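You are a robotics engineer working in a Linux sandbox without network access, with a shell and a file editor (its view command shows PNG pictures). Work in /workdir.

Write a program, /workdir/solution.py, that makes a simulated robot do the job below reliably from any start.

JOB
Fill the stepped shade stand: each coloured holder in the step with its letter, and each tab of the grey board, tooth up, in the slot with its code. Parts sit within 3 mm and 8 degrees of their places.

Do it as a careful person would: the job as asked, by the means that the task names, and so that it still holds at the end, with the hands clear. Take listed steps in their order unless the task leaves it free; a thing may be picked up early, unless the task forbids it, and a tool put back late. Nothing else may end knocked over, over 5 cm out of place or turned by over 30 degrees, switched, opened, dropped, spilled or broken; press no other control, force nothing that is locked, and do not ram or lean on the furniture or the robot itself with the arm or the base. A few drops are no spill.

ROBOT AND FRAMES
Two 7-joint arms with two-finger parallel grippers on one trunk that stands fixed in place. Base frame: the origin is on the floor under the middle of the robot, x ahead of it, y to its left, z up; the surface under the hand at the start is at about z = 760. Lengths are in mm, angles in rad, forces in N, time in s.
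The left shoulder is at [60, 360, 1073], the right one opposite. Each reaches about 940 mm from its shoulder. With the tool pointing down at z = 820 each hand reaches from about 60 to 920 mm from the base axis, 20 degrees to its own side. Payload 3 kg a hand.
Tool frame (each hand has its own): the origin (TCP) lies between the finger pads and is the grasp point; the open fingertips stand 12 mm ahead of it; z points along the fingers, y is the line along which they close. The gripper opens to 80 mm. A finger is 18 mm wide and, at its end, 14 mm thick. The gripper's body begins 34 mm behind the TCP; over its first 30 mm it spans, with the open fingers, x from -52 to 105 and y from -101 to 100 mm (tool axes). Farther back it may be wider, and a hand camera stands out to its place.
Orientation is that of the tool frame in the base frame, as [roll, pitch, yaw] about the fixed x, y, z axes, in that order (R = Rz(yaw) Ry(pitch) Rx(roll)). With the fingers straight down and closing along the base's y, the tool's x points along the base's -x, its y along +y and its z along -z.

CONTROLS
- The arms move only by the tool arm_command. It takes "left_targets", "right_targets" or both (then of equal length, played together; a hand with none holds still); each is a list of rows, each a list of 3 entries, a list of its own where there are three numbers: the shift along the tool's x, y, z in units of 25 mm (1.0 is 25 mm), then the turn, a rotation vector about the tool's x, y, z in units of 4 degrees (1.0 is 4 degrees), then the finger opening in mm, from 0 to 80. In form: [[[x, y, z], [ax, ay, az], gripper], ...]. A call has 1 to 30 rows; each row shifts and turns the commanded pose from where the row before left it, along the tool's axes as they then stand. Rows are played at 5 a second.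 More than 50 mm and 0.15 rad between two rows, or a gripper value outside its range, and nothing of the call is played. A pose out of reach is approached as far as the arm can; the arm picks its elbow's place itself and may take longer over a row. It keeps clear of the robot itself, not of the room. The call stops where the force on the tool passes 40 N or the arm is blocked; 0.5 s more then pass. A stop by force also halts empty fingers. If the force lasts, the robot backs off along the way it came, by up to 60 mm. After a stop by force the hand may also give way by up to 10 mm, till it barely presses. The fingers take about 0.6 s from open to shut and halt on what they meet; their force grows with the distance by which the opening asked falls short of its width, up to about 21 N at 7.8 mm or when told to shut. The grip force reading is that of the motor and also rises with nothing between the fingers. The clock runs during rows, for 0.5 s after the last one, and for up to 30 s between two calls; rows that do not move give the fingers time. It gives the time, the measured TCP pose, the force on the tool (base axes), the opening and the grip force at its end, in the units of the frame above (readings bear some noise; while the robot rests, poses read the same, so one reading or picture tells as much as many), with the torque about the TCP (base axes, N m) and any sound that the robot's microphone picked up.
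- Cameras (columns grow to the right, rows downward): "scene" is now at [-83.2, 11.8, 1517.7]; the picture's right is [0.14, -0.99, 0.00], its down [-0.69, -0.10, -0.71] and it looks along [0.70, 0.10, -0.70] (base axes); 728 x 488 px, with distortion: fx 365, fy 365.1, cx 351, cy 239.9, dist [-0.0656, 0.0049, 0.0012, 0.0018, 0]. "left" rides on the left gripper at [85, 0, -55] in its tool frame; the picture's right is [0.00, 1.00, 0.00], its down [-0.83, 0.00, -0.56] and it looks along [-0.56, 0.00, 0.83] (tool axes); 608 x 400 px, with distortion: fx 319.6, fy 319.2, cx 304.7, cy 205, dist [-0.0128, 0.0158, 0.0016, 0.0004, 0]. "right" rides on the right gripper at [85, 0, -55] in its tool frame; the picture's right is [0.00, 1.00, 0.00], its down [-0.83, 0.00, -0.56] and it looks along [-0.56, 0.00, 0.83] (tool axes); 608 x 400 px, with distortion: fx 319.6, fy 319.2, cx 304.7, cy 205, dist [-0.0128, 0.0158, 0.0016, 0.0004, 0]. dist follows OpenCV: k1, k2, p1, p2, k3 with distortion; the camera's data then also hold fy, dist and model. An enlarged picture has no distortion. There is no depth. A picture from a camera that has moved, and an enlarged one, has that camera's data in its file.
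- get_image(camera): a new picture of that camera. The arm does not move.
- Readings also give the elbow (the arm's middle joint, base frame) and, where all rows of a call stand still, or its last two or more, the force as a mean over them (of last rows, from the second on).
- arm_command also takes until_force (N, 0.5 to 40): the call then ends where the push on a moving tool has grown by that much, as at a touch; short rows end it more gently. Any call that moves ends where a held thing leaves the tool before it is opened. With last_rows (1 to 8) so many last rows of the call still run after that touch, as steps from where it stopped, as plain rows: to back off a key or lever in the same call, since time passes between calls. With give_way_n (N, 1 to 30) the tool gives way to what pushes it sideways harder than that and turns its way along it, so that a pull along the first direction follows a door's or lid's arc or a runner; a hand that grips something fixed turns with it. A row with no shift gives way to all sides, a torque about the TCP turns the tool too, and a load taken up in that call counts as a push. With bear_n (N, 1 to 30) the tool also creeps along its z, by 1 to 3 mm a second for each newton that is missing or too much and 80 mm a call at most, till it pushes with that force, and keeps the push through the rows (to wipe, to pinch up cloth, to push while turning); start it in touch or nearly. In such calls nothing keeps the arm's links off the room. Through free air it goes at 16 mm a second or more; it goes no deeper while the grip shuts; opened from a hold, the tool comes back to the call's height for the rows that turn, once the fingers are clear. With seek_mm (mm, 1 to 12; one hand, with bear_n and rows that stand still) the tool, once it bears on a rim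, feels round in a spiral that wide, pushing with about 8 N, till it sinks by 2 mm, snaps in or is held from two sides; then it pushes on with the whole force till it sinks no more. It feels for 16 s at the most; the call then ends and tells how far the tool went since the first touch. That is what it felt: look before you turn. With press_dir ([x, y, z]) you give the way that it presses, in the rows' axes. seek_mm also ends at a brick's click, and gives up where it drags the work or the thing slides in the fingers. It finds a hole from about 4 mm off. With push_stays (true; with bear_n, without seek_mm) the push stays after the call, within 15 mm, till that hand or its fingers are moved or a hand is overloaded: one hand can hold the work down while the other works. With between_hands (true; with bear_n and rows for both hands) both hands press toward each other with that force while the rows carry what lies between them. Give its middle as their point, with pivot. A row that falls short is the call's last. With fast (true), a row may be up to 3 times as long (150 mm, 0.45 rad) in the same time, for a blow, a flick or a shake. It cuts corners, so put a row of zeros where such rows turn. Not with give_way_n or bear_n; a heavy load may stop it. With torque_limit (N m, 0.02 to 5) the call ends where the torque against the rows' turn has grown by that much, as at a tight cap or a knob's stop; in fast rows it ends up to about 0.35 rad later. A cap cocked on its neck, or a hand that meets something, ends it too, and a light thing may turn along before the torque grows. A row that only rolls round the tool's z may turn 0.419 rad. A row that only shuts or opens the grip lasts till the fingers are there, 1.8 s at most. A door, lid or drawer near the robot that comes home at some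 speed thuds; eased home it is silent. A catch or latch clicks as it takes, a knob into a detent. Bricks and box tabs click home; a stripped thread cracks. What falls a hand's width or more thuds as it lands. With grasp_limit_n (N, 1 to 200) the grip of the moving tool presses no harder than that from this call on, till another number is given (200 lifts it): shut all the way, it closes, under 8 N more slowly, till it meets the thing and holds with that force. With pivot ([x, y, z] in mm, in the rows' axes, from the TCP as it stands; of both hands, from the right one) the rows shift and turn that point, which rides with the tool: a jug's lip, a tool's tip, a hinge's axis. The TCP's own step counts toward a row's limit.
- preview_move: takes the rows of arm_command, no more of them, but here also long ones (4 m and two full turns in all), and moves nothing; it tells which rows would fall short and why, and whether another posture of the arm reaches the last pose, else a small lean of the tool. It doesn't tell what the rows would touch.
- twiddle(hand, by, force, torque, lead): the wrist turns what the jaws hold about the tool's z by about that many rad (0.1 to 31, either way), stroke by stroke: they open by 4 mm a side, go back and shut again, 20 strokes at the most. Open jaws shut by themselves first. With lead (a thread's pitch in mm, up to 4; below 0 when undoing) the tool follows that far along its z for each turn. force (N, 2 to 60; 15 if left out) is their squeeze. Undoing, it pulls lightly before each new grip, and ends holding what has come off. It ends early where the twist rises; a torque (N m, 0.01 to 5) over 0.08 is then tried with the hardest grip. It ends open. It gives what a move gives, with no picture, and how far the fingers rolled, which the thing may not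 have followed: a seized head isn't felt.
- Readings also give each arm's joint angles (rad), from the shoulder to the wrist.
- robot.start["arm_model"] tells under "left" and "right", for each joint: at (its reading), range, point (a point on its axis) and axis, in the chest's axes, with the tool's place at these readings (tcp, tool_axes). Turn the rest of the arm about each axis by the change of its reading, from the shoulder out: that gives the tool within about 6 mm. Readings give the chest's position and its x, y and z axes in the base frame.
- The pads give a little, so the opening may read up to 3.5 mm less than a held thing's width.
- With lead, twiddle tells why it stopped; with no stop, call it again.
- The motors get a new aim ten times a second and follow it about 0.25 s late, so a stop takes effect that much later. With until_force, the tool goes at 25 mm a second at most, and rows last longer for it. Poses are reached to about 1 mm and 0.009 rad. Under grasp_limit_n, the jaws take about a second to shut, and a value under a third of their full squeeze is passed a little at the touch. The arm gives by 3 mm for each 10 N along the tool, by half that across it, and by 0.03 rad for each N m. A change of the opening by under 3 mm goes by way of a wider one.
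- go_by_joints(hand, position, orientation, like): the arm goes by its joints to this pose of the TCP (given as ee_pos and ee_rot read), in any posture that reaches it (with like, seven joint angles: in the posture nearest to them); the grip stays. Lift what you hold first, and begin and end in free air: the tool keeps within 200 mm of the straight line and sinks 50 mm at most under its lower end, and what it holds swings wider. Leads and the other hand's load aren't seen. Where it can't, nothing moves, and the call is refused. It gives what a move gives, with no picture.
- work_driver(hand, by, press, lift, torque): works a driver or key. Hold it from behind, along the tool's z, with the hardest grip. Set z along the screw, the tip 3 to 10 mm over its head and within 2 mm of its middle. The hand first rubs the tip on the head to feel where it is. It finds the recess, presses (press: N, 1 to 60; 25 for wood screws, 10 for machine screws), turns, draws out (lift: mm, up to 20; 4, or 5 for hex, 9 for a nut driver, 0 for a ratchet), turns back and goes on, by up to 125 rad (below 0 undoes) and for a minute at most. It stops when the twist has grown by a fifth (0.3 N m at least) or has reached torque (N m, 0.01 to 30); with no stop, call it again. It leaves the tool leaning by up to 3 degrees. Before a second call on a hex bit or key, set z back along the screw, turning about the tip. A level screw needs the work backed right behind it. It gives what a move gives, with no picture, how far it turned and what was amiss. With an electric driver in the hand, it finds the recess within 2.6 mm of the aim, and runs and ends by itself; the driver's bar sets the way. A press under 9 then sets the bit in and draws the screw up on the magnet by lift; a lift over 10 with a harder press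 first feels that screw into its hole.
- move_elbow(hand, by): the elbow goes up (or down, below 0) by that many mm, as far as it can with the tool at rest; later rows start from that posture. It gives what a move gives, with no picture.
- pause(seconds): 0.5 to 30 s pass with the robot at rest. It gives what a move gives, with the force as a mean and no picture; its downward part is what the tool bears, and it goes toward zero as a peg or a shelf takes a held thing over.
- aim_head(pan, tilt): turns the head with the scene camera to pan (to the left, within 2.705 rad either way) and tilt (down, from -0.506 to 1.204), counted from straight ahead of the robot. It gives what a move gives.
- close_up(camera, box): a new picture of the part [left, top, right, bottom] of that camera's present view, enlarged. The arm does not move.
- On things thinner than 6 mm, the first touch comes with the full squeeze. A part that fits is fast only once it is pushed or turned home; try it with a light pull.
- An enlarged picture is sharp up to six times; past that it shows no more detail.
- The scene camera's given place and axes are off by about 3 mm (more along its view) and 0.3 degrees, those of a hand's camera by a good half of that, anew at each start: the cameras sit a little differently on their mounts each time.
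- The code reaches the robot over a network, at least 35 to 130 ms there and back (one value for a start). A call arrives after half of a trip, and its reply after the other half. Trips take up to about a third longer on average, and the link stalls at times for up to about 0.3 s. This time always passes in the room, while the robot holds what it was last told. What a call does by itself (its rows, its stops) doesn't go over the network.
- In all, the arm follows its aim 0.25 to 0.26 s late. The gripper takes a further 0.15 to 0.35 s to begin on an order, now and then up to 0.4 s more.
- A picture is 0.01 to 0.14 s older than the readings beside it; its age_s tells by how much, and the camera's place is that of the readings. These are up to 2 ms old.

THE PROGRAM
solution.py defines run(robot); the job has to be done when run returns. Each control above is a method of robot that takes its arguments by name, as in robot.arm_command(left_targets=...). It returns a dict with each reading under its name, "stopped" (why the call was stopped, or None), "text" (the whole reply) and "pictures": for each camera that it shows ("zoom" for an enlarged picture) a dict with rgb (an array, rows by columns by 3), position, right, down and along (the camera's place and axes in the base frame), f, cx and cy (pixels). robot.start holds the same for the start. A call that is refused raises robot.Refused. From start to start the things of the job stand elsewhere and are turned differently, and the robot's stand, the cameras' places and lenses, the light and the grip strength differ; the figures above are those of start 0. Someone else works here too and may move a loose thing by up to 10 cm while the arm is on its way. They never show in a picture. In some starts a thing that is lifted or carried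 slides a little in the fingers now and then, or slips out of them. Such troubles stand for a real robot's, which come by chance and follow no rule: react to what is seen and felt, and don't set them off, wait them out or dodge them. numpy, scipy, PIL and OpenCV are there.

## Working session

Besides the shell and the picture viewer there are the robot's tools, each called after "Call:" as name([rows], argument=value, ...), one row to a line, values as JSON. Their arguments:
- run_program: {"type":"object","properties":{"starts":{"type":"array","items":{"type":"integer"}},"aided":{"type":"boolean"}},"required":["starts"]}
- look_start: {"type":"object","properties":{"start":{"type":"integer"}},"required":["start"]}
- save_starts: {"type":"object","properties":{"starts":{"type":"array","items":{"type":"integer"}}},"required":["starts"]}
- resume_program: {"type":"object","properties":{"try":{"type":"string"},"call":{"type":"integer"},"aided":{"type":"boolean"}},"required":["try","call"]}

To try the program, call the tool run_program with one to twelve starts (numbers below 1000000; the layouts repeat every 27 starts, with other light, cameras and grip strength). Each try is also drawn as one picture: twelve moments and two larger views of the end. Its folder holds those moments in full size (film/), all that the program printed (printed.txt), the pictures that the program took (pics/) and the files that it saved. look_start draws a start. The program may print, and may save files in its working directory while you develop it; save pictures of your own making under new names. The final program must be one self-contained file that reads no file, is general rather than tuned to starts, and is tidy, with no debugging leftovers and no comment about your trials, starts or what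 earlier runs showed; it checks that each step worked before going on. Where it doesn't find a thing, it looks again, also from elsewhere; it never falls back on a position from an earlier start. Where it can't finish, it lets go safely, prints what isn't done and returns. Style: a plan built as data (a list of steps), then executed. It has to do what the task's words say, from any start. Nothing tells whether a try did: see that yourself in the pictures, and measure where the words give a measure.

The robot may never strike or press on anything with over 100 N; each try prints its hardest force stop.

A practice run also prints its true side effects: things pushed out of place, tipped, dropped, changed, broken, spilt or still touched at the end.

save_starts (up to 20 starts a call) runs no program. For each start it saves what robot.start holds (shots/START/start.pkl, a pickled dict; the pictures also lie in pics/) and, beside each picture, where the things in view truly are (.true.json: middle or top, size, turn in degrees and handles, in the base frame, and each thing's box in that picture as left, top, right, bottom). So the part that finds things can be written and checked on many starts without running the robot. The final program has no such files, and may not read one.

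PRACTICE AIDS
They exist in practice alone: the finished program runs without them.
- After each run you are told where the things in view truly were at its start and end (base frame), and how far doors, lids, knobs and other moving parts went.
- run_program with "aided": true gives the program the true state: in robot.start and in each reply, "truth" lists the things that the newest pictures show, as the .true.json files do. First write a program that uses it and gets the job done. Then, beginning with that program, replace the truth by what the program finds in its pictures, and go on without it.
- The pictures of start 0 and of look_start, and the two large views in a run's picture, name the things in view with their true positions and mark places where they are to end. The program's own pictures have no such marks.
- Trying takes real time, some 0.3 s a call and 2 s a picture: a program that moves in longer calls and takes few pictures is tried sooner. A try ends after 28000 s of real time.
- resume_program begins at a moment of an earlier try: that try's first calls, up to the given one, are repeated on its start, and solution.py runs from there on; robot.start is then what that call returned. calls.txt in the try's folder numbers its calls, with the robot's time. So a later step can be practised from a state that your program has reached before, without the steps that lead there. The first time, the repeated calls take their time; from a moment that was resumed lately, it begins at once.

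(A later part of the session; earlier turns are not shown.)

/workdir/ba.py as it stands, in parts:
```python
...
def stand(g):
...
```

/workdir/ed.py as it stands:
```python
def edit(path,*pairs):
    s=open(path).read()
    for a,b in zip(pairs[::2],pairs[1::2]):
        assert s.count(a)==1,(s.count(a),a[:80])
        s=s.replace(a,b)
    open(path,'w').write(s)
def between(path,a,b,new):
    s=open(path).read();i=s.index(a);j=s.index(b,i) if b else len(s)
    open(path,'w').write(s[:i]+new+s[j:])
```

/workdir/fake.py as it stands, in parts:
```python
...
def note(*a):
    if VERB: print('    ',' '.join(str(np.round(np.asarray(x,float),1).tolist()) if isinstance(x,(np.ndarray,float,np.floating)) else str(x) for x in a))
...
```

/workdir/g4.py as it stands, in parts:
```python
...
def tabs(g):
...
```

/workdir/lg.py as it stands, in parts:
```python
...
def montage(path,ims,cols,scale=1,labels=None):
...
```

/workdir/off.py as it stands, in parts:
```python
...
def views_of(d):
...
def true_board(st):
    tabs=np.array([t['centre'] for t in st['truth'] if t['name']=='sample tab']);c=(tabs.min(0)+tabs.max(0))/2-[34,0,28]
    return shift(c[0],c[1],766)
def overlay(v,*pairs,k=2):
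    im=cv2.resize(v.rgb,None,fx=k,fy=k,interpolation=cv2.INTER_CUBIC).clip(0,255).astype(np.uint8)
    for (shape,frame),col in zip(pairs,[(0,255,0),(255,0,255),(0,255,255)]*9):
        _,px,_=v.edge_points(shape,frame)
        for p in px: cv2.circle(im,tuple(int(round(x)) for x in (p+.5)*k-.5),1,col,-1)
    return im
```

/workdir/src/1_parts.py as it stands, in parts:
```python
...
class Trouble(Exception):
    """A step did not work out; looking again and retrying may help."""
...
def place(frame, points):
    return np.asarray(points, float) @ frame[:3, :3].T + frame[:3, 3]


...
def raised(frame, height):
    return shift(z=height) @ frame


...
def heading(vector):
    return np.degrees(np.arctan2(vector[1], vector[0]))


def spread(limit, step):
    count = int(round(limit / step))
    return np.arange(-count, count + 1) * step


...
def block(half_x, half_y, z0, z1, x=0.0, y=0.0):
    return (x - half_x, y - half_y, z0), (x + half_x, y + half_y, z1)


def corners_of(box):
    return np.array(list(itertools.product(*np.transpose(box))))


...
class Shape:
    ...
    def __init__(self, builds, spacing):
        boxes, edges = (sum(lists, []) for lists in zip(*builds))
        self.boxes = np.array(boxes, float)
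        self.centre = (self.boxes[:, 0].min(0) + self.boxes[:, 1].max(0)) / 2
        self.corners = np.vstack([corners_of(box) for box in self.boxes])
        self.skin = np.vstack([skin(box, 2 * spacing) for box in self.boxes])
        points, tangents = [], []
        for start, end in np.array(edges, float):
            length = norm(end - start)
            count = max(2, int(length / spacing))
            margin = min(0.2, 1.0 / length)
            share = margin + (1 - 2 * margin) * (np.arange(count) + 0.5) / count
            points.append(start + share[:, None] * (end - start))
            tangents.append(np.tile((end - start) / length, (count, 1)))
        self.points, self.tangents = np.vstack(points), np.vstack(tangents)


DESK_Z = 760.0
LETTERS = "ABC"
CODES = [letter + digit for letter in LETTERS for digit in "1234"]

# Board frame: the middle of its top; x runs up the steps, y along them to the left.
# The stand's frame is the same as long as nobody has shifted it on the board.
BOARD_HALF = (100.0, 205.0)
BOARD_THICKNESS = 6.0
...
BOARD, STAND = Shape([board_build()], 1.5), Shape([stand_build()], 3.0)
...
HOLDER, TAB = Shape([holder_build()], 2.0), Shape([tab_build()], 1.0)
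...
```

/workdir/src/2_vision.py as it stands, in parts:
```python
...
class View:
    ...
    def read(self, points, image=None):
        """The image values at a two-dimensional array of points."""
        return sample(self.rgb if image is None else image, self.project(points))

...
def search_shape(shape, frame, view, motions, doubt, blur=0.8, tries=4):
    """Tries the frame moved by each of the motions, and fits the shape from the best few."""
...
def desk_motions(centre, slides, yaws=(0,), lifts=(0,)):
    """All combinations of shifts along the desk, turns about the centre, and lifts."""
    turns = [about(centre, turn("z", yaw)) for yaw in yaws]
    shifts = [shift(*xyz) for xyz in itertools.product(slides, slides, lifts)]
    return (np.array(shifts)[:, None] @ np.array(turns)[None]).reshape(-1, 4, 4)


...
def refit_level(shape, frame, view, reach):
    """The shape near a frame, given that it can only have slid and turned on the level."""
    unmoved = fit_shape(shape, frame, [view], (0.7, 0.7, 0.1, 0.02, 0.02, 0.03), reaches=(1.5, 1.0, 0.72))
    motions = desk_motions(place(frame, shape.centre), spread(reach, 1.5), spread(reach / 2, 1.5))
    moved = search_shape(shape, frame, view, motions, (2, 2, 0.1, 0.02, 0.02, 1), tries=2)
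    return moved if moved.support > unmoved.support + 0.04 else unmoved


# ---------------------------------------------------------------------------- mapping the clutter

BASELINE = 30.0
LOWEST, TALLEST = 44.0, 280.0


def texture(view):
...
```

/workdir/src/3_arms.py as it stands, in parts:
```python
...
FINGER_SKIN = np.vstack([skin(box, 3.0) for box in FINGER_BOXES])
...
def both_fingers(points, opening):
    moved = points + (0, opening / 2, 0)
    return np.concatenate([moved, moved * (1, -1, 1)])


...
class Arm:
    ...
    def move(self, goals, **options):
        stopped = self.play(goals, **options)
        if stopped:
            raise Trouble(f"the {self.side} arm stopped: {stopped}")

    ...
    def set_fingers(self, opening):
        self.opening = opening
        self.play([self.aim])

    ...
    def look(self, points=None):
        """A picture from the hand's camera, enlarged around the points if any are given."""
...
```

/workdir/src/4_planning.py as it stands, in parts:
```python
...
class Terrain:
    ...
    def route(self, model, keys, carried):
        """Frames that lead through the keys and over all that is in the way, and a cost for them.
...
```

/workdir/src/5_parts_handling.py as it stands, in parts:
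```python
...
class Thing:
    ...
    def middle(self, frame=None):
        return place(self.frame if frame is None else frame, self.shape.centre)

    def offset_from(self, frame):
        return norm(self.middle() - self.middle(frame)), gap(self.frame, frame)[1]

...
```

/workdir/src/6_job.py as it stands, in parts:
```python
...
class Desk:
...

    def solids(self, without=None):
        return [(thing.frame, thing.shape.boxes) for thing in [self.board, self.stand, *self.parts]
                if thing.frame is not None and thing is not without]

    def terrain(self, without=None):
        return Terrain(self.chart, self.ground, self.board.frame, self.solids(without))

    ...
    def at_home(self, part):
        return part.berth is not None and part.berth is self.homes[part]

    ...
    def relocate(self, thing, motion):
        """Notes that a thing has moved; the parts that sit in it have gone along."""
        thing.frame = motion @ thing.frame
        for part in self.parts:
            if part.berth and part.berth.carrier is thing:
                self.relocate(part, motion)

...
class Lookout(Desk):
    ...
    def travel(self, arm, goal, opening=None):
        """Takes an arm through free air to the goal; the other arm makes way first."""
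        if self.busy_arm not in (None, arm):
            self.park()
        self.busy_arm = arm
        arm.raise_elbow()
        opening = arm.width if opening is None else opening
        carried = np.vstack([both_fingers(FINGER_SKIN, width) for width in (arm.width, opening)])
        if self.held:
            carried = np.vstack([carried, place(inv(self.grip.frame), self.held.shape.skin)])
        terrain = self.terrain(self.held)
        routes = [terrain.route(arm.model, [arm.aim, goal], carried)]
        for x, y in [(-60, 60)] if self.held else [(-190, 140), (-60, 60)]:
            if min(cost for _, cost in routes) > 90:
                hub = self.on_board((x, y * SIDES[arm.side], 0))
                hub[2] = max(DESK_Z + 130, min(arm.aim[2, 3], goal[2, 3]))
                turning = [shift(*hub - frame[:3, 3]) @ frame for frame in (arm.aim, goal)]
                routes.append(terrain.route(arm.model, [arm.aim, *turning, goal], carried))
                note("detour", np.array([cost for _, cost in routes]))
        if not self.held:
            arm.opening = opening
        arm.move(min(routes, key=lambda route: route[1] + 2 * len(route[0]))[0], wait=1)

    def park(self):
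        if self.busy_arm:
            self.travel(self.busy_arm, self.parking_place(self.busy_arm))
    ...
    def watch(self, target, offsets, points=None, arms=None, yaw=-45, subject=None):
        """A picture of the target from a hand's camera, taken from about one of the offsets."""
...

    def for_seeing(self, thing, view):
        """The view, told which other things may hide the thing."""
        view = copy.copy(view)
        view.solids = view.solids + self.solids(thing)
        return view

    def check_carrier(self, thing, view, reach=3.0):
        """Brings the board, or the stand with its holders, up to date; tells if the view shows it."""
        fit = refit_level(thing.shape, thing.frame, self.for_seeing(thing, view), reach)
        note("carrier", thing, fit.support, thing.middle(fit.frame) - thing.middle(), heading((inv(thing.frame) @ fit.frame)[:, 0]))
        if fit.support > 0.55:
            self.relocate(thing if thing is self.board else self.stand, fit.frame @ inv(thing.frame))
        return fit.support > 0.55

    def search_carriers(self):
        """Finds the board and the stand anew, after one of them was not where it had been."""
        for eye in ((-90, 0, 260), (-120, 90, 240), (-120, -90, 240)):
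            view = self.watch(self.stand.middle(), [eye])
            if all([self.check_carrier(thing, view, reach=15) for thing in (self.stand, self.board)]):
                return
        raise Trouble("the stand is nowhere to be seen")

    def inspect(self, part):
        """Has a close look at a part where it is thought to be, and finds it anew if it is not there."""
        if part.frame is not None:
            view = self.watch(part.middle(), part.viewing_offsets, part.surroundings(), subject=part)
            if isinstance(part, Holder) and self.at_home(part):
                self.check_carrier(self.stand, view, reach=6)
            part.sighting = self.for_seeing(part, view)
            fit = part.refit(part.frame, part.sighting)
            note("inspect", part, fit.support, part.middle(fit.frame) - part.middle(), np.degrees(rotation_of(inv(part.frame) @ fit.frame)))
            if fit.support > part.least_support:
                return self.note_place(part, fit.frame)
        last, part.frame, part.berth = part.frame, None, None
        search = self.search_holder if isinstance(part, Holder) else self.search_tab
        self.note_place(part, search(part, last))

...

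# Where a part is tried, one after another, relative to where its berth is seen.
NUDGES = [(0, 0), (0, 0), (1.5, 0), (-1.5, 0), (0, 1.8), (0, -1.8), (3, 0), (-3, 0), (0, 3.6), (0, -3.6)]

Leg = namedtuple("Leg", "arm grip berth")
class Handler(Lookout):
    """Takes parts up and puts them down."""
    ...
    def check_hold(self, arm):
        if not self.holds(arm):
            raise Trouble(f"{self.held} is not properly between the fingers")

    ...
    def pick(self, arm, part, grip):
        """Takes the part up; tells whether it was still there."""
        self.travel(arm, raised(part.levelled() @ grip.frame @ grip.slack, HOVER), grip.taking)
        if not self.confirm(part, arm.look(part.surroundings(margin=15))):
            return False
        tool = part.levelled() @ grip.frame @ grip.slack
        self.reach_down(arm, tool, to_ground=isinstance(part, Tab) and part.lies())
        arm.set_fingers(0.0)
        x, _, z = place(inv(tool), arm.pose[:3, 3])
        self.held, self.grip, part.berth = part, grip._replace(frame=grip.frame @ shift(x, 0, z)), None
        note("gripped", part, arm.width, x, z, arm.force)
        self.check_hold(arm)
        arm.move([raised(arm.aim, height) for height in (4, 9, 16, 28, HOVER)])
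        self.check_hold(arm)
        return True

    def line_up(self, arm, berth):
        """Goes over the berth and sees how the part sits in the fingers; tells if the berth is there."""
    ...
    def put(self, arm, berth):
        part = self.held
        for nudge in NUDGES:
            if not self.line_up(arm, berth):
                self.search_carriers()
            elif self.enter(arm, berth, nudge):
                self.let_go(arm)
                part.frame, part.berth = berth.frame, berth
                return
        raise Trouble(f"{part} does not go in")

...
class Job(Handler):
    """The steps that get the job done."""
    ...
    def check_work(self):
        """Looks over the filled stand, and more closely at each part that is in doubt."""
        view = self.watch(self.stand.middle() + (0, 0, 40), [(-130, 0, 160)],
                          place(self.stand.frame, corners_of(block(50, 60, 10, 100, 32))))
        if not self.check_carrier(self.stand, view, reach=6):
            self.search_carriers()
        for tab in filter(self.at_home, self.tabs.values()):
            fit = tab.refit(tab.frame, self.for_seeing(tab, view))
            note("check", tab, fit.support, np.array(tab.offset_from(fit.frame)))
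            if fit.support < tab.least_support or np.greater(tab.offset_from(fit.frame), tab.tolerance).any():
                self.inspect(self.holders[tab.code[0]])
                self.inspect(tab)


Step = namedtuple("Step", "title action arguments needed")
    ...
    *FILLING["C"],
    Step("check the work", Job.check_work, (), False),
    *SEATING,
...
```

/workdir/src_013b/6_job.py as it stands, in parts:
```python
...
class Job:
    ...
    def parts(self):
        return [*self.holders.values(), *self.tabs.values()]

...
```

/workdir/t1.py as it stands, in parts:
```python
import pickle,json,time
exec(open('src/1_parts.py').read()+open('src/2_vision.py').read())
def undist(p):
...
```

```bash
cd /workdir; for s in 34 45; do echo == $s; cut -c1-170 runs/017_start$s/notes.txt | grep -v -E "watch|STEP|detour" | sed -n '/leg holder/,/leg tab/p' | head -64; done; python3 slid.py runs/017*; tail -qn1 runs/017*/notes.txt
```

```text
== 34
[105 t257.1] leg holder A right [0.0, -44.72, 29.34] [-0.0, 0.12, -0.99] 24.0 [-70.0, -0.0, 0.0]
[107 t290.7] hover holder A 0.81 [-0.47, 0.32, 1.32] [-1.1, 3.47, 0.29]
[107 t290.7] both holder A [778.52, -326.08, 773.32] [-0.17, 0.4, -91.04]
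[112 t297.9] gripped holder A 23.5 -0.17 0.15 [-0.1, -0.1, -0.5]
[115 t305.6] held holder A 23.5 0.81 [1.19, -2.28, 1.16] [0.76, -5.1, -0.45]
[116 t306.8] settled 1.0 [-0.25, -0.48, 0.01]
[117 t309.0] entered True [0.95, -0.08, 0.71] [0.2, -0.2, 0.7] 23.4
[121 t315.6] inspect holder A 0.91 [2.0, -0.56, 0.43] [-0.63, -0.23, 0.09]
[121 t315.6] leg holder A right [0.0, 0.0, 28.0] [0.0, 0.0, -1.0] 24.0 [-6.0, 0.0, 10.0]
[123 t320.4] hover holder A 0.77 [-0.8, 0.63, 0.11] [0.58, -0.56, 0.42]
[123 t320.4] both holder A [671.65, -90.9, 778.92] [-0.6, -0.71, 0.19]
[125 t324.7] gripped holder A 23.5 0.47 -0.07 [0.0, -0.6, -0.3]
[128 t327.7] held holder A 23.5 0.82 [0.2, 0.37, -0.19] [0.88, -0.24, 0.21]
[128 t327.7] carrier the stand 0.48 [-0.03, -0.2, 0.03] 0.0
[130 t333.7] carrier the stand 0.58 [-0.44, -0.18, 0.0] -0.0
[130 t333.7] carrier the board 0.76 [-0.5, -0.19, -0.01] 0.0
[132 t339.6] held holder A 23.5 0.86 [-0.12, 0.03, 0.02] [-0.05, 0.71, -0.01]
[132 t339.6] carrier the stand 0.64 [0.95, 1.45, -0.01] 0.17
[134 t342.2] settled 2.67 [0.36, 0.07, 0.44]
[135 t343.3] entered False [-0.16, -0.3, 2.14] [-2.1, 0.8, -0.3] 23.5
[139 t349.5] carrier the stand 0.9 [0.04, -1.13, 0.0] 0.11
[139 t349.5] inspect holder A 0.89 [0.09, 0.09, 0.3] [-1.2, -0.31, -0.73]
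[139 t349.5] leg holder B right [0.0, 0.0, 28.0] [0.0, 0.0, -1.0] 24.0 [32.0, 0.0, 21.0]
[141 t355.1] hover holder B 0.82 [0.73, 0.26, -1.06] [0.74, 1.12, -0.03]
[141 t355.1] both holder B [661.16, 74.43, 779.4] [-2.29, -0.53, -93.11]
[144 t360.6] gripped holder B 23.3 -0.3 0.29 [0.0, -0.2, 0.2]
[147 t366.2] held holder B 23.3 0.87 [0.23, -0.1, -0.29] [0.37, 0.09, -0.0]
[147 t366.2] carrier the stand 0.71 [-0.23, 0.36, 0.04] 0.0
[151 t370.7] settled 3.04 [0.51, -0.09, -0.68]
[152 t371.7] entered False [0.25, -0.39, 4.72] [-2.5, -1.6, 0.8] 23.3
[156 t380.0] carrier the stand 0.87 [0.43, -0.78, 0.04] -0.0
[156 t380.0] inspect holder B 0.92 [-0.26, -0.06, 0.89] [-0.82, 0.13, -0.13]
[156 t380.0] leg holder C left [0.0, 0.0, 28.0] [0.0, 0.0, -1.0] 24.0 [-70.0, 0.0, 0.0]
[159 t412.1] hover holder C 0.8 [0.01, 0.5, 0.04] [-1.88, -0.58, 0.75]
[159 t412.1] both holder C [741.07, 182.66, 772.37] [1.12, -0.21, -165.43]
[160 t415.0] TROUBLE holder C something is in the way of the fingers
[163 t419.5] inspect holder C 0.84 [-0.08, -0.04, -0.47] [1.27, -0.13, -0.41]
[163 t419.5] leg holder C left [0.0, 0.0, 28.0] [0.0, 0.0, -1.0] 24.0 [-70.0, 0.0, 0.0]
[165 t441.4] hover holder C 0.8 [0.09, 0.19, 0.83] [-1.45, -0.16, 0.47]
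[165 t441.4] both holder C [740.99, 182.52, 772.09] [0.85, -0.56, -165.55]
[168 t446.8] gripped holder C 23.8 0.03 0.69 [0.3, 0.6, -0.2]
[171 t451.4] held holder C 23.8 0.94 [0.21, -0.22, -0.07] [0.18, 0.76, 0.02]
[174 t454.6] settled 1.0 [0.64, -0.01, 0.45]
[175 t456.5] entered False [1.09, 1.39, 2.45] [0.4, 0.2, 1.0] 23.8
[179 t464.7] inspect holder C 0.9 [0.82, 1.53, 0.55] [1.61, 0.01, -1.15]
[179 t464.7] leg holder C right [0.0, 0.0, 29.92] [0.0, 0.26, -0.97] 24.0 [70.0, 0.0, 32.0]
[182 t477.1] hover holder C 0.78 [-0.43, 0.83, 0.91] [-0.45, -0.87, 0.69]
[182 t477.1] both holder C [670.08, -88.63, 778.77] [-0.16, 0.04, 179.56]
[186 t483.5] gripped holder C 23.5 0.18 1.17 [-0.4, 0.3, 0.4]
[189 t491.4] held holder C 23.5 0.9 [-0.12, 0.01, -0.63] [0.49, 0.09, 0.24]
[189 t491.4] carrier the stand 0.59 [0.18, -0.49, 0.0] 0.55
[193 t495.9] settled 2.5 [0.36, 0.75, 0.09]
[194 t497.1] entered False [-0.98, -0.54, 2.49] [-0.1, -0.3, 0.1] 23.5
[198 t503.3] carrier the stand 0.8 [-0.43, 0.2, 0.02] -0.53
[198 t503.3] inspect holder C 0.9 [-0.25, 0.1, 0.9] [-1.16, 0.36, -0.2]
[198 t503.3] leg tab A4 right [0.0, 0.0, 46.0] [0.13, 0.0, -0.99] 9.6 [6.1, -37.5, 10.0]
== 45
[103 t248.3] leg holder A right [0.0, 0.0, 28.0] [0.0, 0.0, -1.0] 24.0 [-6.0, 0.0, 10.0]
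[106 t265.6] hover holder A 0.87 [-0.32, -0.26, 0.23] [1.44, 2.7, 0.39]
[106 t265.6] both holder A [606.68, 70.2, 776.94] [-0.53, 0.69, 44.83]
[109 t271.0] gripped holder A 23.6 -0.56 0.44 [-0.6, 0.3, -0.4]
[112 t275.1] held holder A 23.6 0.84 [-0.38, 0.52, -0.04] [-0.07, -0.02, 0.39]
[112 t275.1] carrier the stand 0.72 [-0.27, 0.65, 0.05] -0.0
[114 t278.0] settled 3.47 [0.24, -0.4, 0.11]
[115 t279.2] entered False [0.04, 0.4, 4.11] [-0.1, -0.5, -0.7] 23.6
[119 t287.1] carrier the stand 0.93 [0.47, -0.52, -0.0] 0.0
[119 t287.1] inspect holder A 0.91 [-0.17, -0.13, 0.45] [-0.88, -0.73, -0.32]
[119 t287.1] leg holder B right [0.0, 0.0, 29.92] [0.0, 0.26, -0.97] 24.0 [32.0, 0.0, 21.0]
[121 t292.7] hover holder B 0.86 [0.13, -0.34, -0.28] [1.35, 0.38, 0.47]
[121 t292.7] both holder B [593.72, 254.6, 778.07] [-0.27, -0.16, -25.77]
[124 t298.4] gripped holder B 23.8 0.03 -0.22 [0.1, 0.3, 0.5]
[127 t302.6] held holder B 23.8 0.91 [-0.13, 0.44, -0.21] [0.1, -0.16, -0.36]
[127 t302.6] carrier the stand 0.67 [-0.53, 0.43, 0.03] 0.0
[128 t304.3] settled 2.71 [0.03, -0.12, 0.74]
[129 t305.5] entered False [0.03, -0.06, 2.84] [0.3, 0.1, 0.5] 23.8
[133 t314.1] carrier the stand 0.91 [0.22, -0.33, -0.02] -0.0
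[133 t314.1] inspect holder B 0.92 [0.0, -0.14, 0.47] [-1.08, 0.11, -0.47]
[133 t314.1] makeshift holder C left -90 401.09 [-0.17, -0.94, 0.22, 0.49, -11.65, 2.16]
[133 t314.1] makeshift holder C left 90 401.25 [-0.18, 1.32, 0.63, -6.13, -5.16, -0.24]
[133 t314.1] makeshift holder C right -90 7.28 [-0.08, -14.99, 2.94, -18.8, 40.66, -10.16]
[133 t314.1] makeshift holder C right 90 10.9 [0.05, 13.46, 7.23, -24.2, 35.05, -1.16]
[133 t314.1] leg holder C right [0.0, -3.77, 26.91] [-0.0, 0.65, -0.76] 24.0 [-52.0, -135.0, 0.0]
[135 t336.4] hover holder C 0.9 [0.29, -0.32, 1.17] [2.39, -0.24, 0.26]
[135 t336.4] both holder C [846.86, -322.09, 773.07] [1.29, 0.4, 33.9]
[138 t342.2] gripped holder C 23.8 0.38 0.22 [-0.1, -0.4, 0.8]
[142 t356.3] held holder C 23.7 0.84 [-1.33, 0.92, 1.97] [-3.53, 0.22, -0.76]
[143 t357.8] settled 1.0 [0.05, -0.05, -0.08]
[144 t359.8] entered False [0.86, -0.51, 0.71] [0.5, -0.5, 1.4] 23.7
[148 t368.1] inspect holder C 0.89 [0.52, -0.35, -0.63] [1.72, -0.87, -0.6]
[148 t368.1] leg holder C left [0.0, -20.0, 28.0] [0.0, -0.0, -1.0] 24.0 [70.0, 0.0, 32.0]
[152 t381.3] hover holder C 0.76 [-0.15, -0.24, 0.95] [-1.3, -0.31, 0.28]
[152 t381.3] both holder C [638.9, -75.69, 776.93] [-0.34, -1.7, -135.3]
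[155 t386.8] gripped holder C 23.5 0.26 -0.96 [0.4, -0.9, -0.2]
[158 t394.1] held holder C 23.5 0.82 [0.25, 0.3, 0.98] [-0.32, 0.48, -0.09]
[158 t394.1] carrier the stand 0.51 [0.23, -0.4, 0.01] -0.0
[161 t399.8] carrier the stand 0.33 [-0.38, 0.17, 0.0] -0.0
[161 t399.8] carrier the board 0.69 [-0.61, 0.33, 0.0] -0.0
[164 t406.0] carrier the stand 0.32 [-1.3, 0.25, 0.0] -0.38
[164 t406.0] carrier the board 0.74 [0.06, -0.16, 0.0] -0.01
[166 t412.2] carrier the stand 0.51 [-0.15, -0.21, -0.0] -0.0
[166 t412.2] carrier the board 0.84 [0.07, -0.23, -0.0] 0.0
[166 t412.2] TROUBLE holder C the stand is nowhere to be seen
[169 t423.6] held holder C 23.5 0.88 [-0.36, 0.43, -2.01] [-3.95, -0.32, -0.11]
[171 t425.9] settled 1.0 [-0.4, -0.05, -0.37]
[172 t428.1] entered True [-0.0, -0.55, 2.63] [-0.1, 0.8, 0.1] 23.5
[178 t441.6] inspect holder C 0.89 [0.44, -0.54, -0.1] [0.04, 0.25, -0.25]
[178 t441.6] leg holder C left [0.0, -20.0, 28.0] [0.0, -0.0, -1.0] 24.0 [70.0, 0.0, 32.0]
[182 t453.6] hover holder C 0.73 [-0.19, -0.19, 0.75] [-1.27, -0.39, 0.4]
[182 t453.6] both holder C [638.83, -76.32, 776.95] [-0.3, -1.15, -135.43]
[184 t458.1] gripped holder C 23.7 -0.61 -0.61 [0.1, -0.6, 0.1]
[188 t466.6] held holder C 23.7 0.82 [0.1, -0.08, 0.35] [-0.97, 0.31, 0.25]
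[188 t466.6] carrier the stand 0.73 [-0.52, -0.48, 0.01] -0.35
[192 t471.2] settled 2.5 [-0.25, 0.07, 0.5]
[193 t472.4] entered False [0.6, 0.17, 2.6] [0.0, -0.2, -1.0] 23.7
[197 t481.0] carrier the stand 0.92 [0.34, 0.27, 0.01] 0.38
[197 t481.0] inspect holder C 0.9 [-0.1, 0.17, 0.76] [-1.18, 0.03, -0.7]
[197 t481.0] leg tab A4 left [0.0, 0.0, 46.0] [0.26, 0.0, -0.97] 9.6 [6.1, -37.5, 10.0]
017_start33 17 carries
017_start34 21 carries
017_start45 18 carries 167:w24[-0.4, -0.3, 1.7]t4
017_start53 17 carries 152:w23[-0.4, -0.6, 1.7]t0 196:w3[0.2, -0.3, 2.9]t0
[364 t803.6] END cpu 242.68 wall 1258.61
[462 t959.6] END cpu 320.69 wall 1599.67
[400 t858.0] END cpu 244.03 wall 1366.53
[350 t785.9] END cpu 239.96 wall 1228.43
```

```bash
cd /workdir && export OMP_NUM_THREADS=1 && cat > t43.py <<'E'
exec(open('off.py').read())
ims=[];lab=[]
for d,calls in (('runs/017_start45',(158,161,164)),('runs/017_start34',(128,130,132))):
    st,lens,V=views_of(d);B=true_board(st)
    for c in calls:
        v=V['all'][c];f=refit_level(STAND,B,v,3);ims.append(overlay(v,(STAND,f.frame),k=1));lab.append(f'{c} {f.support:.2f}')
lg.montage('v/a.png',ims,2,1,lab)
E
python3 t43.py
```

```text
(no output)
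```

View /workdir/v/a.png

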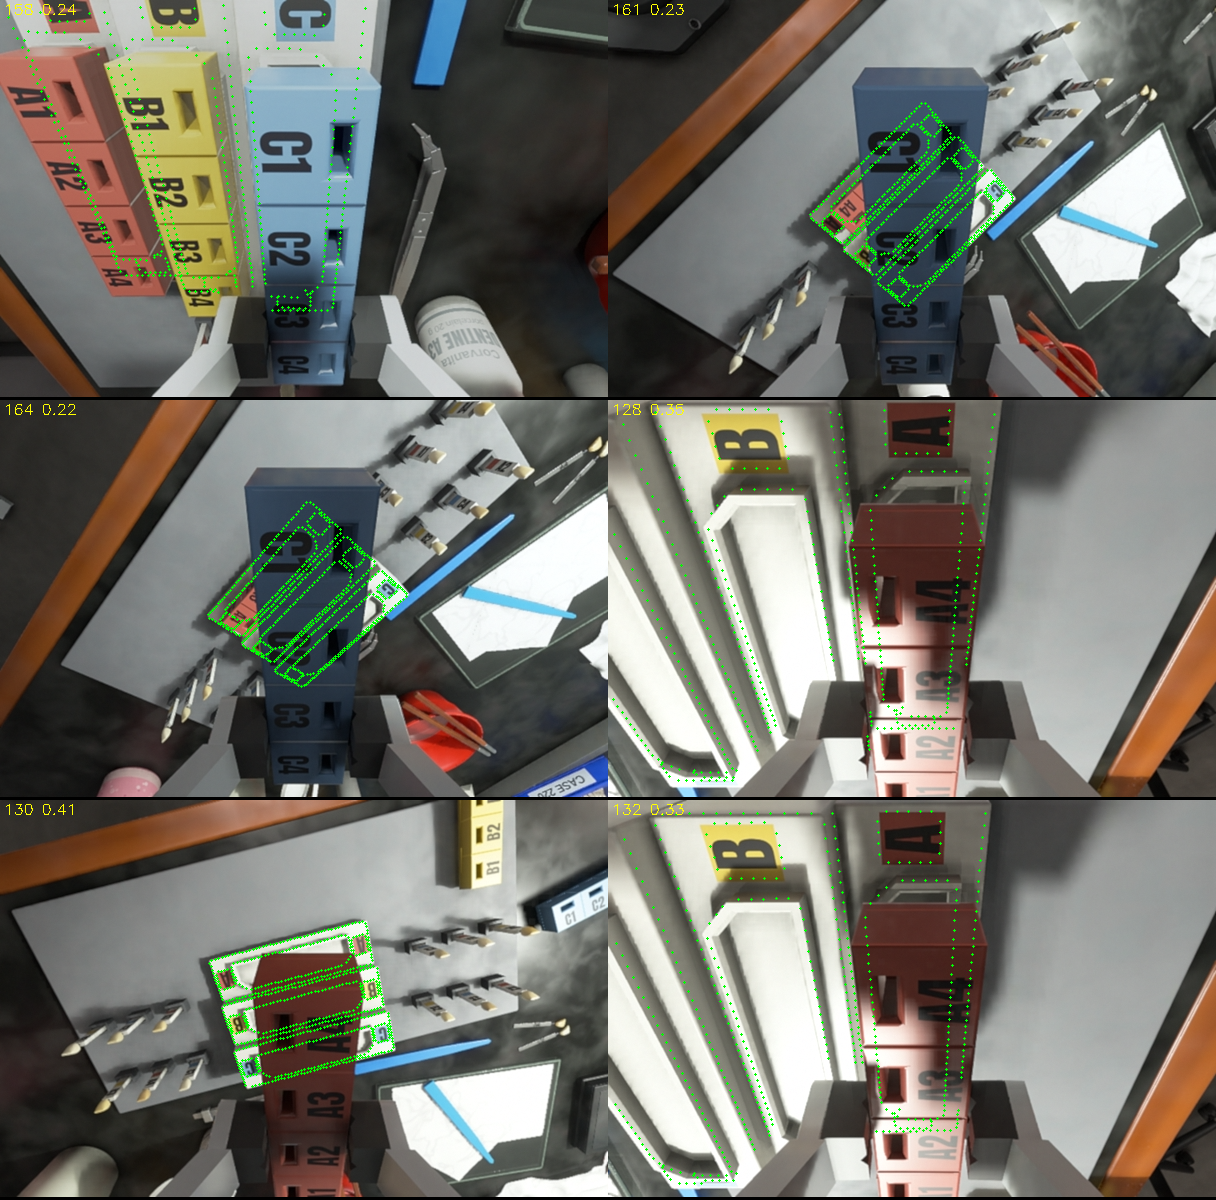

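```bash
cd /workdir && export OMP_NUM_THREADS=1 && python3 - <<'E'
from ed import *
edit('src/1_parts.py','''        self.points, self.tangents = np.vstack(points), np.vstack(tangents)
''','''        self.points, self.tangents = np.vstack(points), np.vstack(tangents)

    def joined(self, other, offset):
        """This shape with the boxes and edges of another one, set at an offset."""
        both = copy.copy(self)
        both.boxes = np.vstack([self.boxes, other.boxes + offset])
        both.points = np.vstack([self.points, other.points[::2] + offset])
        both.tangents = np.vstack([self.tangents, other.tangents[::2]])
        return both
''')
edit('src/2_vision.py','''    return moved if moved.support > unmoved.support + 0.04 else unmoved
''','''    return moved if moved.support > unmoved.support + 0.04 else unmoved


def find_level(shape, frame, view):
    """The shape within a hand's breadth of a frame, on the same level."""
    motions = desk_motions(place(frame, shape.centre), spread(108, 6), spread(40, 5))
    rough = search_shape(shape, frame, view, motions, (6, 6, 0.1, 0.02, 0.02, 4), blur=3.0, tries=6)
    return max((refit_level(shape, start, view, 7.5) for start in (frame, rough.frame)), key=lambda fit: fit.support)
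''')
P='src/6_job.py'
between(P,'    def for_seeing(self, thing, view):','    def inspect(self, part):','''    def for_seeing(self, thing, view):
        """The view, told which other things may hide the thing."""
        view = copy.copy(view)
        view.solids = view.solids + self.solids(thing)
        return view

    def check_carrier(self, thing, view, far=False):
        """Brings the board, or the stand with its holders, up to date; tells if the view shows it."""
        shape, view = thing.shape, copy.copy(view)
        seated = [holder for holder in self.holders.values() if thing is self.stand and self.at_home(holder)]
        for holder in seated:
            shape = shape.joined(HOLDER, holder.berth.local[:3, 3])
        view.solids = view.solids + self.solids(thing, *seated)
        fit = find_level(shape, thing.frame, view) if far else refit_level(shape, thing.frame, view, 4.5)
        note("carrier", thing, fit.support, thing.middle(fit.frame) - thing.middle(), heading((inv(thing.frame) @ fit.frame)[:, 0]))
        if fit.support > 0.55:
            self.relocate(thing if thing is self.board else self.stand, fit.frame @ inv(thing.frame))
        return fit.support > 0.55 or (fit.support > 0.42 and thing.offset_from(fit.frame)[0] < 1)

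    def search_carriers(self):
        """Finds the board and the stand anew; each look goes a little past them, for a held part."""
        missing = [self.stand, self.board]
        for past in ((0, 110, 0), (0, -110, 0), (-100, 0, 0), (100, 0, 0)):
            view = self.watch(self.stand.middle() + past, [(-90, 0, 260)], yaw=0)
            missing = [thing for thing in missing if not self.check_carrier(thing, view, far=True)]
            if not missing:
                return
        raise Trouble(f"{missing[0]} is nowhere to be seen")

''')
edit(P,'''    def solids(self, without=None):
        return [(thing.frame, thing.shape.boxes) for thing in [self.board, self.stand, *self.parts]
                if thing.frame is not None and thing is not without]
''','''    def solids(self, *without):
        return [(thing.frame, thing.shape.boxes) for thing in [self.board, self.stand, *self.parts]
                if thing.frame is not None and thing not in without]
''',
'self.check_carrier(self.stand, view, reach=6)\n            part','self.check_carrier(self.stand, view)\n            part',
'if not self.check_carrier(self.stand, view, reach=6):','if not self.check_carrier(self.stand, view):',
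'''        arm.move(min(routes, key=lambda route: route[1] + 2 * len(route[0]))[0], wait=1)
''','''        arm.move(min(routes, key=lambda route: route[1] + 2 * len(route[0]))[0], wait=1)
        if self.held:
            self.held.frame = arm.pose @ inv(self.grip.frame)
''',
'''        self.check_hold(arm)
        part.frame = arm.pose @ inv(self.grip.frame)
        view''','''        self.check_hold(arm)
        view''',
'''        for nudge in NUDGES:
            if not self.line_up(arm, berth):
''','''        for nudge in NUDGES:
            if nudge is None or not self.line_up(arm, berth):
''',
'''# Where a part is tried, one after another, relative to where its berth is seen.
NUDGES = [(0, 0), (0, 0), (1.5, 0), (-1.5, 0), (0, 1.8), (0, -1.8), (3, 0), (-3, 0), (0, 3.6), (0, -3.6)]
''','''# Where a part is tried, one after another, relative to where its berth is seen; None is a fresh look.
NUDGES = [(0, 0), (0, 0), (1.5, 0), (-1.5, 0), (0, 1.8), (0, -1.8), None, (0, 0), (3, 0), (-3, 0), (0, 3.6), (0, -3.6)]
''')
E
cat > exp/e5.py <<'E'
_rng = np.random.default_rng()
_put = Handler.put
def _drop_put(self, arm, berth):
    part = self.held
    if not isinstance(part, Tab) or _rng.random() < 0.45:
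        return _put(self, arm, berth)
    goal = raised(berth.frame @ self.grip.frame, berth.depth + 10)
    carried = np.vstack([both_fingers(FINGER_SKIN, 3), place(inv(self.grip.frame), part.shape.skin)])
    frames, _ = self.terrain(part).route(arm.model, [arm.aim, goal], carried)
    arm.move(frames[:_rng.integers(1, len(frames) + 1)], wait=1)
    spot = (arm.pose @ inv(self.grip.frame))[:3, 3]
    self.held = None
    arm.set_fingers(20.0)
    self.robot.pause(seconds=1)
    part.frame, part.mishaps = None, 100
    note("DROP", part, spot)
    spot[2] = DESK_Z + 20
    for eye in ((-15, 0, 190), (-110, 0, 160), (0, 100, 165), (0, -100, 165), (100, 0, 165)):
        with contextlib.suppress(Trouble):
            self.watch(spot, [eye], spot + corners_of(block(55, 55, 0, 0)))
            note("DROPVIEW", part)
    self.tabs.pop(part.code); self.parts.remove(part)
    raise KeyError
Handler.put = _drop_put
_bring = Handler.bring
def _quiet(self, part, berth):
    with contextlib.suppress(KeyError):
        _bring(self, part, berth)
Handler.bring = _quiet
PLAN = PLAN[:[s.title for s in PLAN].index("check the work") + 1] + [Step("wide", Job.search_carriers, (), False)]
E
python3 build.py dev exp/e5.py
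```

```text
2026 lines
```

Call:
run_program(starts=[36,44,48,50], aided=true)

```text
start 36: the program ran to its end; ended at 1027 s after 458 calls; force stops 0; side effects: none; picture: runs/018_start36/film.png
truly, at the start (base frame, mm): sample tab middle [648.0, 102.0, 794.0], turned -90.0 degrees; sample tab middle [700.0, 136.0, 794.0], turned -90.0 degrees; sample tab middle [648.0, -148.0, 794.0], turned -90.0 degrees; sample tab middle [700.0, -182.0, 794.0], turned -90.0 degrees; tab holder middle [603.0, -298.0, 772.0], turned 45.0 degrees; sample tab middle [648.0, -216.0, 794.0], turned -90.0 degrees; sample tab middle [700.0, 68.0, 794.0], turned -90.0 degrees; sample tab middle [700.0, -216.0, 794.0], turned -90.0 degrees; sample tab middle [648.0, 136.0, 794.0], turned -90.0 degrees; tab holder middle [594.0, 161.0, 778.0], turned -115.0 degrees; sample tab middle [700.0, -148.0, 794.0], turned -90.0 degrees; sample tab middle [648.0, -182.0, 794.0], turned -90.0 degrees; sample tab middle [648.0, 68.0, 794.0], turned -90.0 degrees; sample tab middle [700.0, 102.0, 794.0], turned -90.0 degrees; tab holder middle [756.0, -192.0, 773.0], turned -82.0 degrees; pink flask lid middle [688.0, -393.0, 975.0], turned -90.0 degrees
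truly, at the end (base frame, mm): sample tab middle [624.0, 108.0, 769.0], turned -66.0 degrees; sample tab middle [640.0, -28.0, 814.0], turned -90.0 degrees; sample tab middle [673.0, -56.0, 812.0], turned 134.0 degrees; sample tab middle [639.0, -78.0, 814.0], turned -90.0 degrees; tab holder middle [634.0, -40.0, 788.0], turned -90.0 degrees; sample tab middle [678.0, -3.0, 825.0], turned -90.0 degrees; sample tab middle [791.0, -121.0, 763.0], turned 161.0 degrees; sample tab middle [726.0, 18.0, 799.0], turned -90.0 degrees; sample tab middle [680.0, 133.0, 771.0], turned -26.0 degrees; tab holder middle [672.0, -40.0, 799.0], turned -90.0 degrees; sample tab middle [648.0, 102.0, 794.0], turned -90.0 degrees; sample tab middle [648.0, -182.0, 794.0], turned -90.0 degrees; sample tab middle [648.0, 68.0, 794.0], turned -90.0 degrees; sample tab middle [700.0, 102.0, 794.0], turned -90.0 degrees; tab holder middle [756.0, -192.0, 773.0], turned -82.0 degrees; shade stand middle [672.0, -40.0, 785.0], turned -90.0 degrees
truly, parts that move: lamp head turns from 0 (shut) to 35 (open) degrees: -0 at the start, -0 to -0 on the way, -0 at the end; powder jar lid turns from 0 (shut) to 170 (open) degrees: 128 at the start, 128 to 128 on the way, 128 at the end; tweezers slide lock slides from 0 (shut) to 80 (open) mm: 0 at the start, 0 to 0 on the way, 0 at the end
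seat holder C: no hand has room to take holder C to its place
seat holder C: no hand has room to take holder C to its place
seat holder C: no hand has room to take holder C to its place
seat holder C: no hand has room to take holder C to its place
seat holder C: no hand has room to take holder C to its place
seat holder C: no hand has room to take holder C to its place
tab B3: tab B3 does not go in
Not in place: holder C, tab C1, tab C2, tab C3, tab C4

start 44: the program ran to its end; ended at 962 s after 426 calls; force stops 0; side effects: none; picture: runs/018_start44/film.png
truly, at the start (base frame, mm): sample tab middle [748.0, 252.0, 794.0], turned -90.0 degrees; sample tab middle [800.0, 286.0, 794.0], turned -90.0 degrees; sample tab middle [748.0, 2.0, 794.0], turned -90.0 degrees; sample tab middle [800.0, -32.0, 794.0], turned -90.0 degrees; tab holder middle [687.0, -40.0, 778.0], turned -109.0 degrees; sample tab middle [748.0, -66.0, 794.0], turned -90.0 degrees; sample tab middle [800.0, 218.0, 794.0], turned -90.0 degrees; sample tab middle [800.0, -66.0, 794.0], turned -90.0 degrees; sample tab middle [748.0, 286.0, 794.0], turned -90.0 degrees; tab holder middle [661.0, 313.0, 778.0], turned 104.0 degrees; sample tab middle [800.0, 2.0, 794.0], turned -90.0 degrees; sample tab middle [748.0, -32.0, 794.0], turned -90.0 degrees; sample tab middle [748.0, 218.0, 794.0], turned -90.0 degrees; sample tab middle [800.0, 252.0, 794.0], turned -90.0 degrees; tab holder middle [769.0, -151.0, 772.0], turned 10.0 degrees; pink flask lid middle [788.0, -243.0, 975.0], turned -90.0 degrees
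truly, at the end (base frame, mm): sample tab middle [741.0, 147.0, 814.0], turned -90.0 degrees; sample tab middle [800.0, 201.0, 769.0], turned -102.0 degrees; sample tab middle [741.0, 97.0, 814.0], turned -91.0 degrees; sample tab middle [759.0, -12.0, 769.0], turned 87.0 degrees; tab holder middle [735.0, 110.0, 788.0], turned -90.0 degrees; sample tab middle [780.0, 147.0, 825.0], turned -90.0 degrees; sample tab middle [779.0, 122.0, 825.0], turned -90.0 degrees; sample tab middle [799.0, 21.0, 791.0], turned -121.0 degrees; sample tab middle [779.0, 72.0, 825.0], turned -90.0 degrees; tab holder middle [773.0, 110.0, 799.0], turned -90.0 degrees; sample tab middle [820.0, 114.0, 827.0], turned -168.0 degrees; sample tab middle [766.0, 22.0, 782.0], turned -93.0 degrees; sample tab middle [804.0, 199.0, 772.0], turned -55.0 degrees; sample tab middle [817.0, 72.0, 836.0], turned -90.0 degrees; tab holder middle [811.0, 110.0, 810.0], turned -90.0 degrees; shade stand middle [773.0, 110.0, 785.0], turned -90.0 degrees
truly, parts that move: lamp head turns from 0 (shut) to 35 (open) degrees: -0 at the start, -0 to -0 on the way, -0 at the end; lamp button slides from 0 (shut) to 3 (open) mm: -0 at the start, -0 to -0 on the way, -0 at the end; powder jar lid turns from 0 (shut) to 170 (open) degrees: 128 at the start, 128 to 128 on the way, 128 at the end; tweezers slide lock slides from 0 (shut) to 80 (open) mm: 0 at the start, 0 to 0 on the way, 0 at the end
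tab B2: tab B2 is not properly between the fingers
All holders and tabs are in their places.

start 48: the program ran to its end; ended at 834 s after 358 calls; force stops 0; side effects: none; picture: runs/018_start48/film.png
truly, at the start (base frame, mm): sample tab middle [698.0, 202.0, 794.0], turned -90.0 degrees; sample tab middle [750.0, 236.0, 794.0], turned -90.0 degrees; sample tab middle [698.0, -48.0, 794.0], turned -90.0 degrees; sample tab middle [750.0, -82.0, 794.0], turned -90.0 degrees; tab holder middle [646.0, -264.0, 772.0], turned -126.0 degrees; sample tab middle [698.0, -116.0, 794.0], turned -90.0 degrees; sample tab middle [750.0, 168.0, 794.0], turned -90.0 degrees; sample tab middle [750.0, -116.0, 794.0], turned -90.0 degrees; sample tab middle [698.0, 236.0, 794.0], turned -90.0 degrees; tab holder middle [740.0, 357.0, 772.0], turned 147.0 degrees; sample tab middle [750.0, -48.0, 794.0], turned -90.0 degrees; sample tab middle [698.0, -82.0, 794.0], turned -90.0 degrees; sample tab middle [698.0, 168.0, 794.0], turned -90.0 degrees; sample tab middle [750.0, 202.0, 794.0], turned -90.0 degrees; tab holder middle [651.0, 239.0, 778.0], turned 103.0 degrees; lamp head middle [773.0, 490.0, 1257.0], turned to -0.0 degrees (shut 0.0, open 35.0)
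truly, at the end (base frame, mm): sample tab middle [737.0, 149.0, 769.0], turned -130.0 degrees; sample tab middle [690.0, 72.0, 814.0], turned -90.0 degrees; sample tab middle [668.0, -16.0, 769.0], turned -90.0 degrees; sample tab middle [747.0, -55.0, 794.0], turned -90.0 degrees; tab holder middle [684.0, 60.0, 788.0], turned -90.0 degrees; sample tab middle [697.0, -116.0, 794.0], turned -90.0 degrees; sample tab middle [728.0, 73.0, 825.0], turned -90.0 degrees; sample tab middle [728.0, 48.0, 825.0], turned -90.0 degrees; sample tab middle [728.0, 23.0, 825.0], turned -91.0 degrees; tab holder middle [722.0, 60.0, 799.0], turned -90.0 degrees; sample tab middle [752.0, -48.0, 794.0], turned -90.0 degrees; sample tab middle [734.0, 35.0, 820.0], turned 100.0 degrees; sample tab middle [766.0, 48.0, 836.0], turned -91.0 degrees; sample tab middle [760.0, 157.0, 770.0], turned -175.0 degrees; tab holder middle [760.0, 60.0, 810.0], turned -90.0 degrees; shade stand middle [722.0, 60.0, 785.0], turned -90.0 degrees
truly, parts that move: lamp head turns from 0 (shut) to 35 (open) degrees: -0 at the start, -0 to -0 on the way, -0 at the end; lamp button slides from 0 (shut) to 3 (open) mm: -0 at the start, -0 to -0 on the way, -0 at the end; powder jar lid turns from 0 (shut) to 170 (open) degrees: 128 at the start, 128 to 128 on the way, 128 at the end; tweezers slide lock slides from 0 (shut) to 80 (open) mm: 0 at the start, 0 to 0 on the way, 0 at the end
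tab C1: the left arm stopped: stopped in row 7 (left hand): the force on the tool changed by as much as was asked; the commanded pose now lies on the row's line, as far along as the tool got
free the tabs that would be boxed in: tab C1 is nowhere to be seen
put a tab into holder C: tab C1 is nowhere to be seen
put a tab into holder C: tab C1 is nowhere to be seen
put a tab into holder C: tab C1 is nowhere to be seen
Not in place: tab C1

start 50: the program ran to its end; ended at 855 s after 384 calls; force stops 0; side effects: none; picture: runs/018_start50/film.png
truly, at the start (base frame, mm): sample tab middle [748.0, 202.0, 794.0], turned -90.0 degrees; sample tab middle [800.0, 236.0, 794.0], turned -90.0 degrees; sample tab middle [748.0, -48.0, 794.0], turned -90.0 degrees; sample tab middle [800.0, -82.0, 794.0], turned -90.0 degrees; tab holder middle [666.0, 219.0, 778.0], turned 132.0 degrees; sample tab middle [748.0, -116.0, 794.0], turned -90.0 degrees; sample tab middle [800.0, 168.0, 794.0], turned -90.0 degrees; sample tab middle [800.0, -116.0, 794.0], turned -90.0 degrees; sample tab middle [748.0, 236.0, 794.0], turned -90.0 degrees; tab holder middle [733.0, 323.0, 772.0], turned -2.0 degrees; sample tab middle [800.0, -48.0, 794.0], turned -90.0 degrees; sample tab middle [748.0, -82.0, 794.0], turned -90.0 degrees; sample tab middle [748.0, 168.0, 794.0], turned -90.0 degrees; sample tab middle [800.0, 202.0, 794.0], turned -90.0 degrees; tab holder middle [705.0, -194.0, 772.0], turned -154.0 degrees; pink flask lid middle [788.0, -293.0, 975.0], turned -90.0 degrees
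truly, at the end (base frame, mm): sample tab middle [740.0, 97.0, 814.0], turned -90.0 degrees; sample tab middle [740.0, 72.0, 814.0], turned -90.0 degrees; sample tab middle [740.0, 47.0, 814.0], turned -90.0 degrees; sample tab middle [740.0, 22.0, 814.0], turned -90.0 degrees; tab holder middle [734.0, 60.0, 788.0], turned -90.0 degrees; sample tab middle [724.0, 123.0, 781.0], turned 24.0 degrees; sample tab middle [778.0, 72.0, 825.0], turned -90.0 degrees; sample tab middle [777.0, 48.0, 825.0], turned -90.0 degrees; sample tab middle [778.0, 23.0, 825.0], turned -91.0 degrees; tab holder middle [772.0, 60.0, 799.0], turned -90.0 degrees; sample tab middle [748.0, -48.0, 794.0], turned -90.0 degrees; sample tab middle [764.0, -54.0, 794.0], turned -90.0 degrees; sample tab middle [797.0, 47.0, 840.0], turned -80.0 degrees; sample tab middle [816.0, 22.0, 836.0], turned -90.0 degrees; tab holder middle [810.0, 60.0, 810.0], turned -90.0 degrees; shade stand middle [772.0, 60.0, 785.0], turned -90.0 degrees
truly, parts that move: lamp head turns from 0 (shut) to 35 (open) degrees: -0 at the start, -0 to -0 on the way, -0 at the end; lamp button slides from 0 (shut) to 3 (open) mm: -0 at the start, -0 to -0 on the way, -0 at the end; powder jar lid turns from 0 (shut) to 170 (open) degrees: 128 at the start, 128 to 128 on the way, 128 at the end; tweezers slide lock slides from 0 (shut) to 80 (open) mm: 0 at the start, 0 to 0 on the way, 0 at the end
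All holders and tabs are in their places.
```

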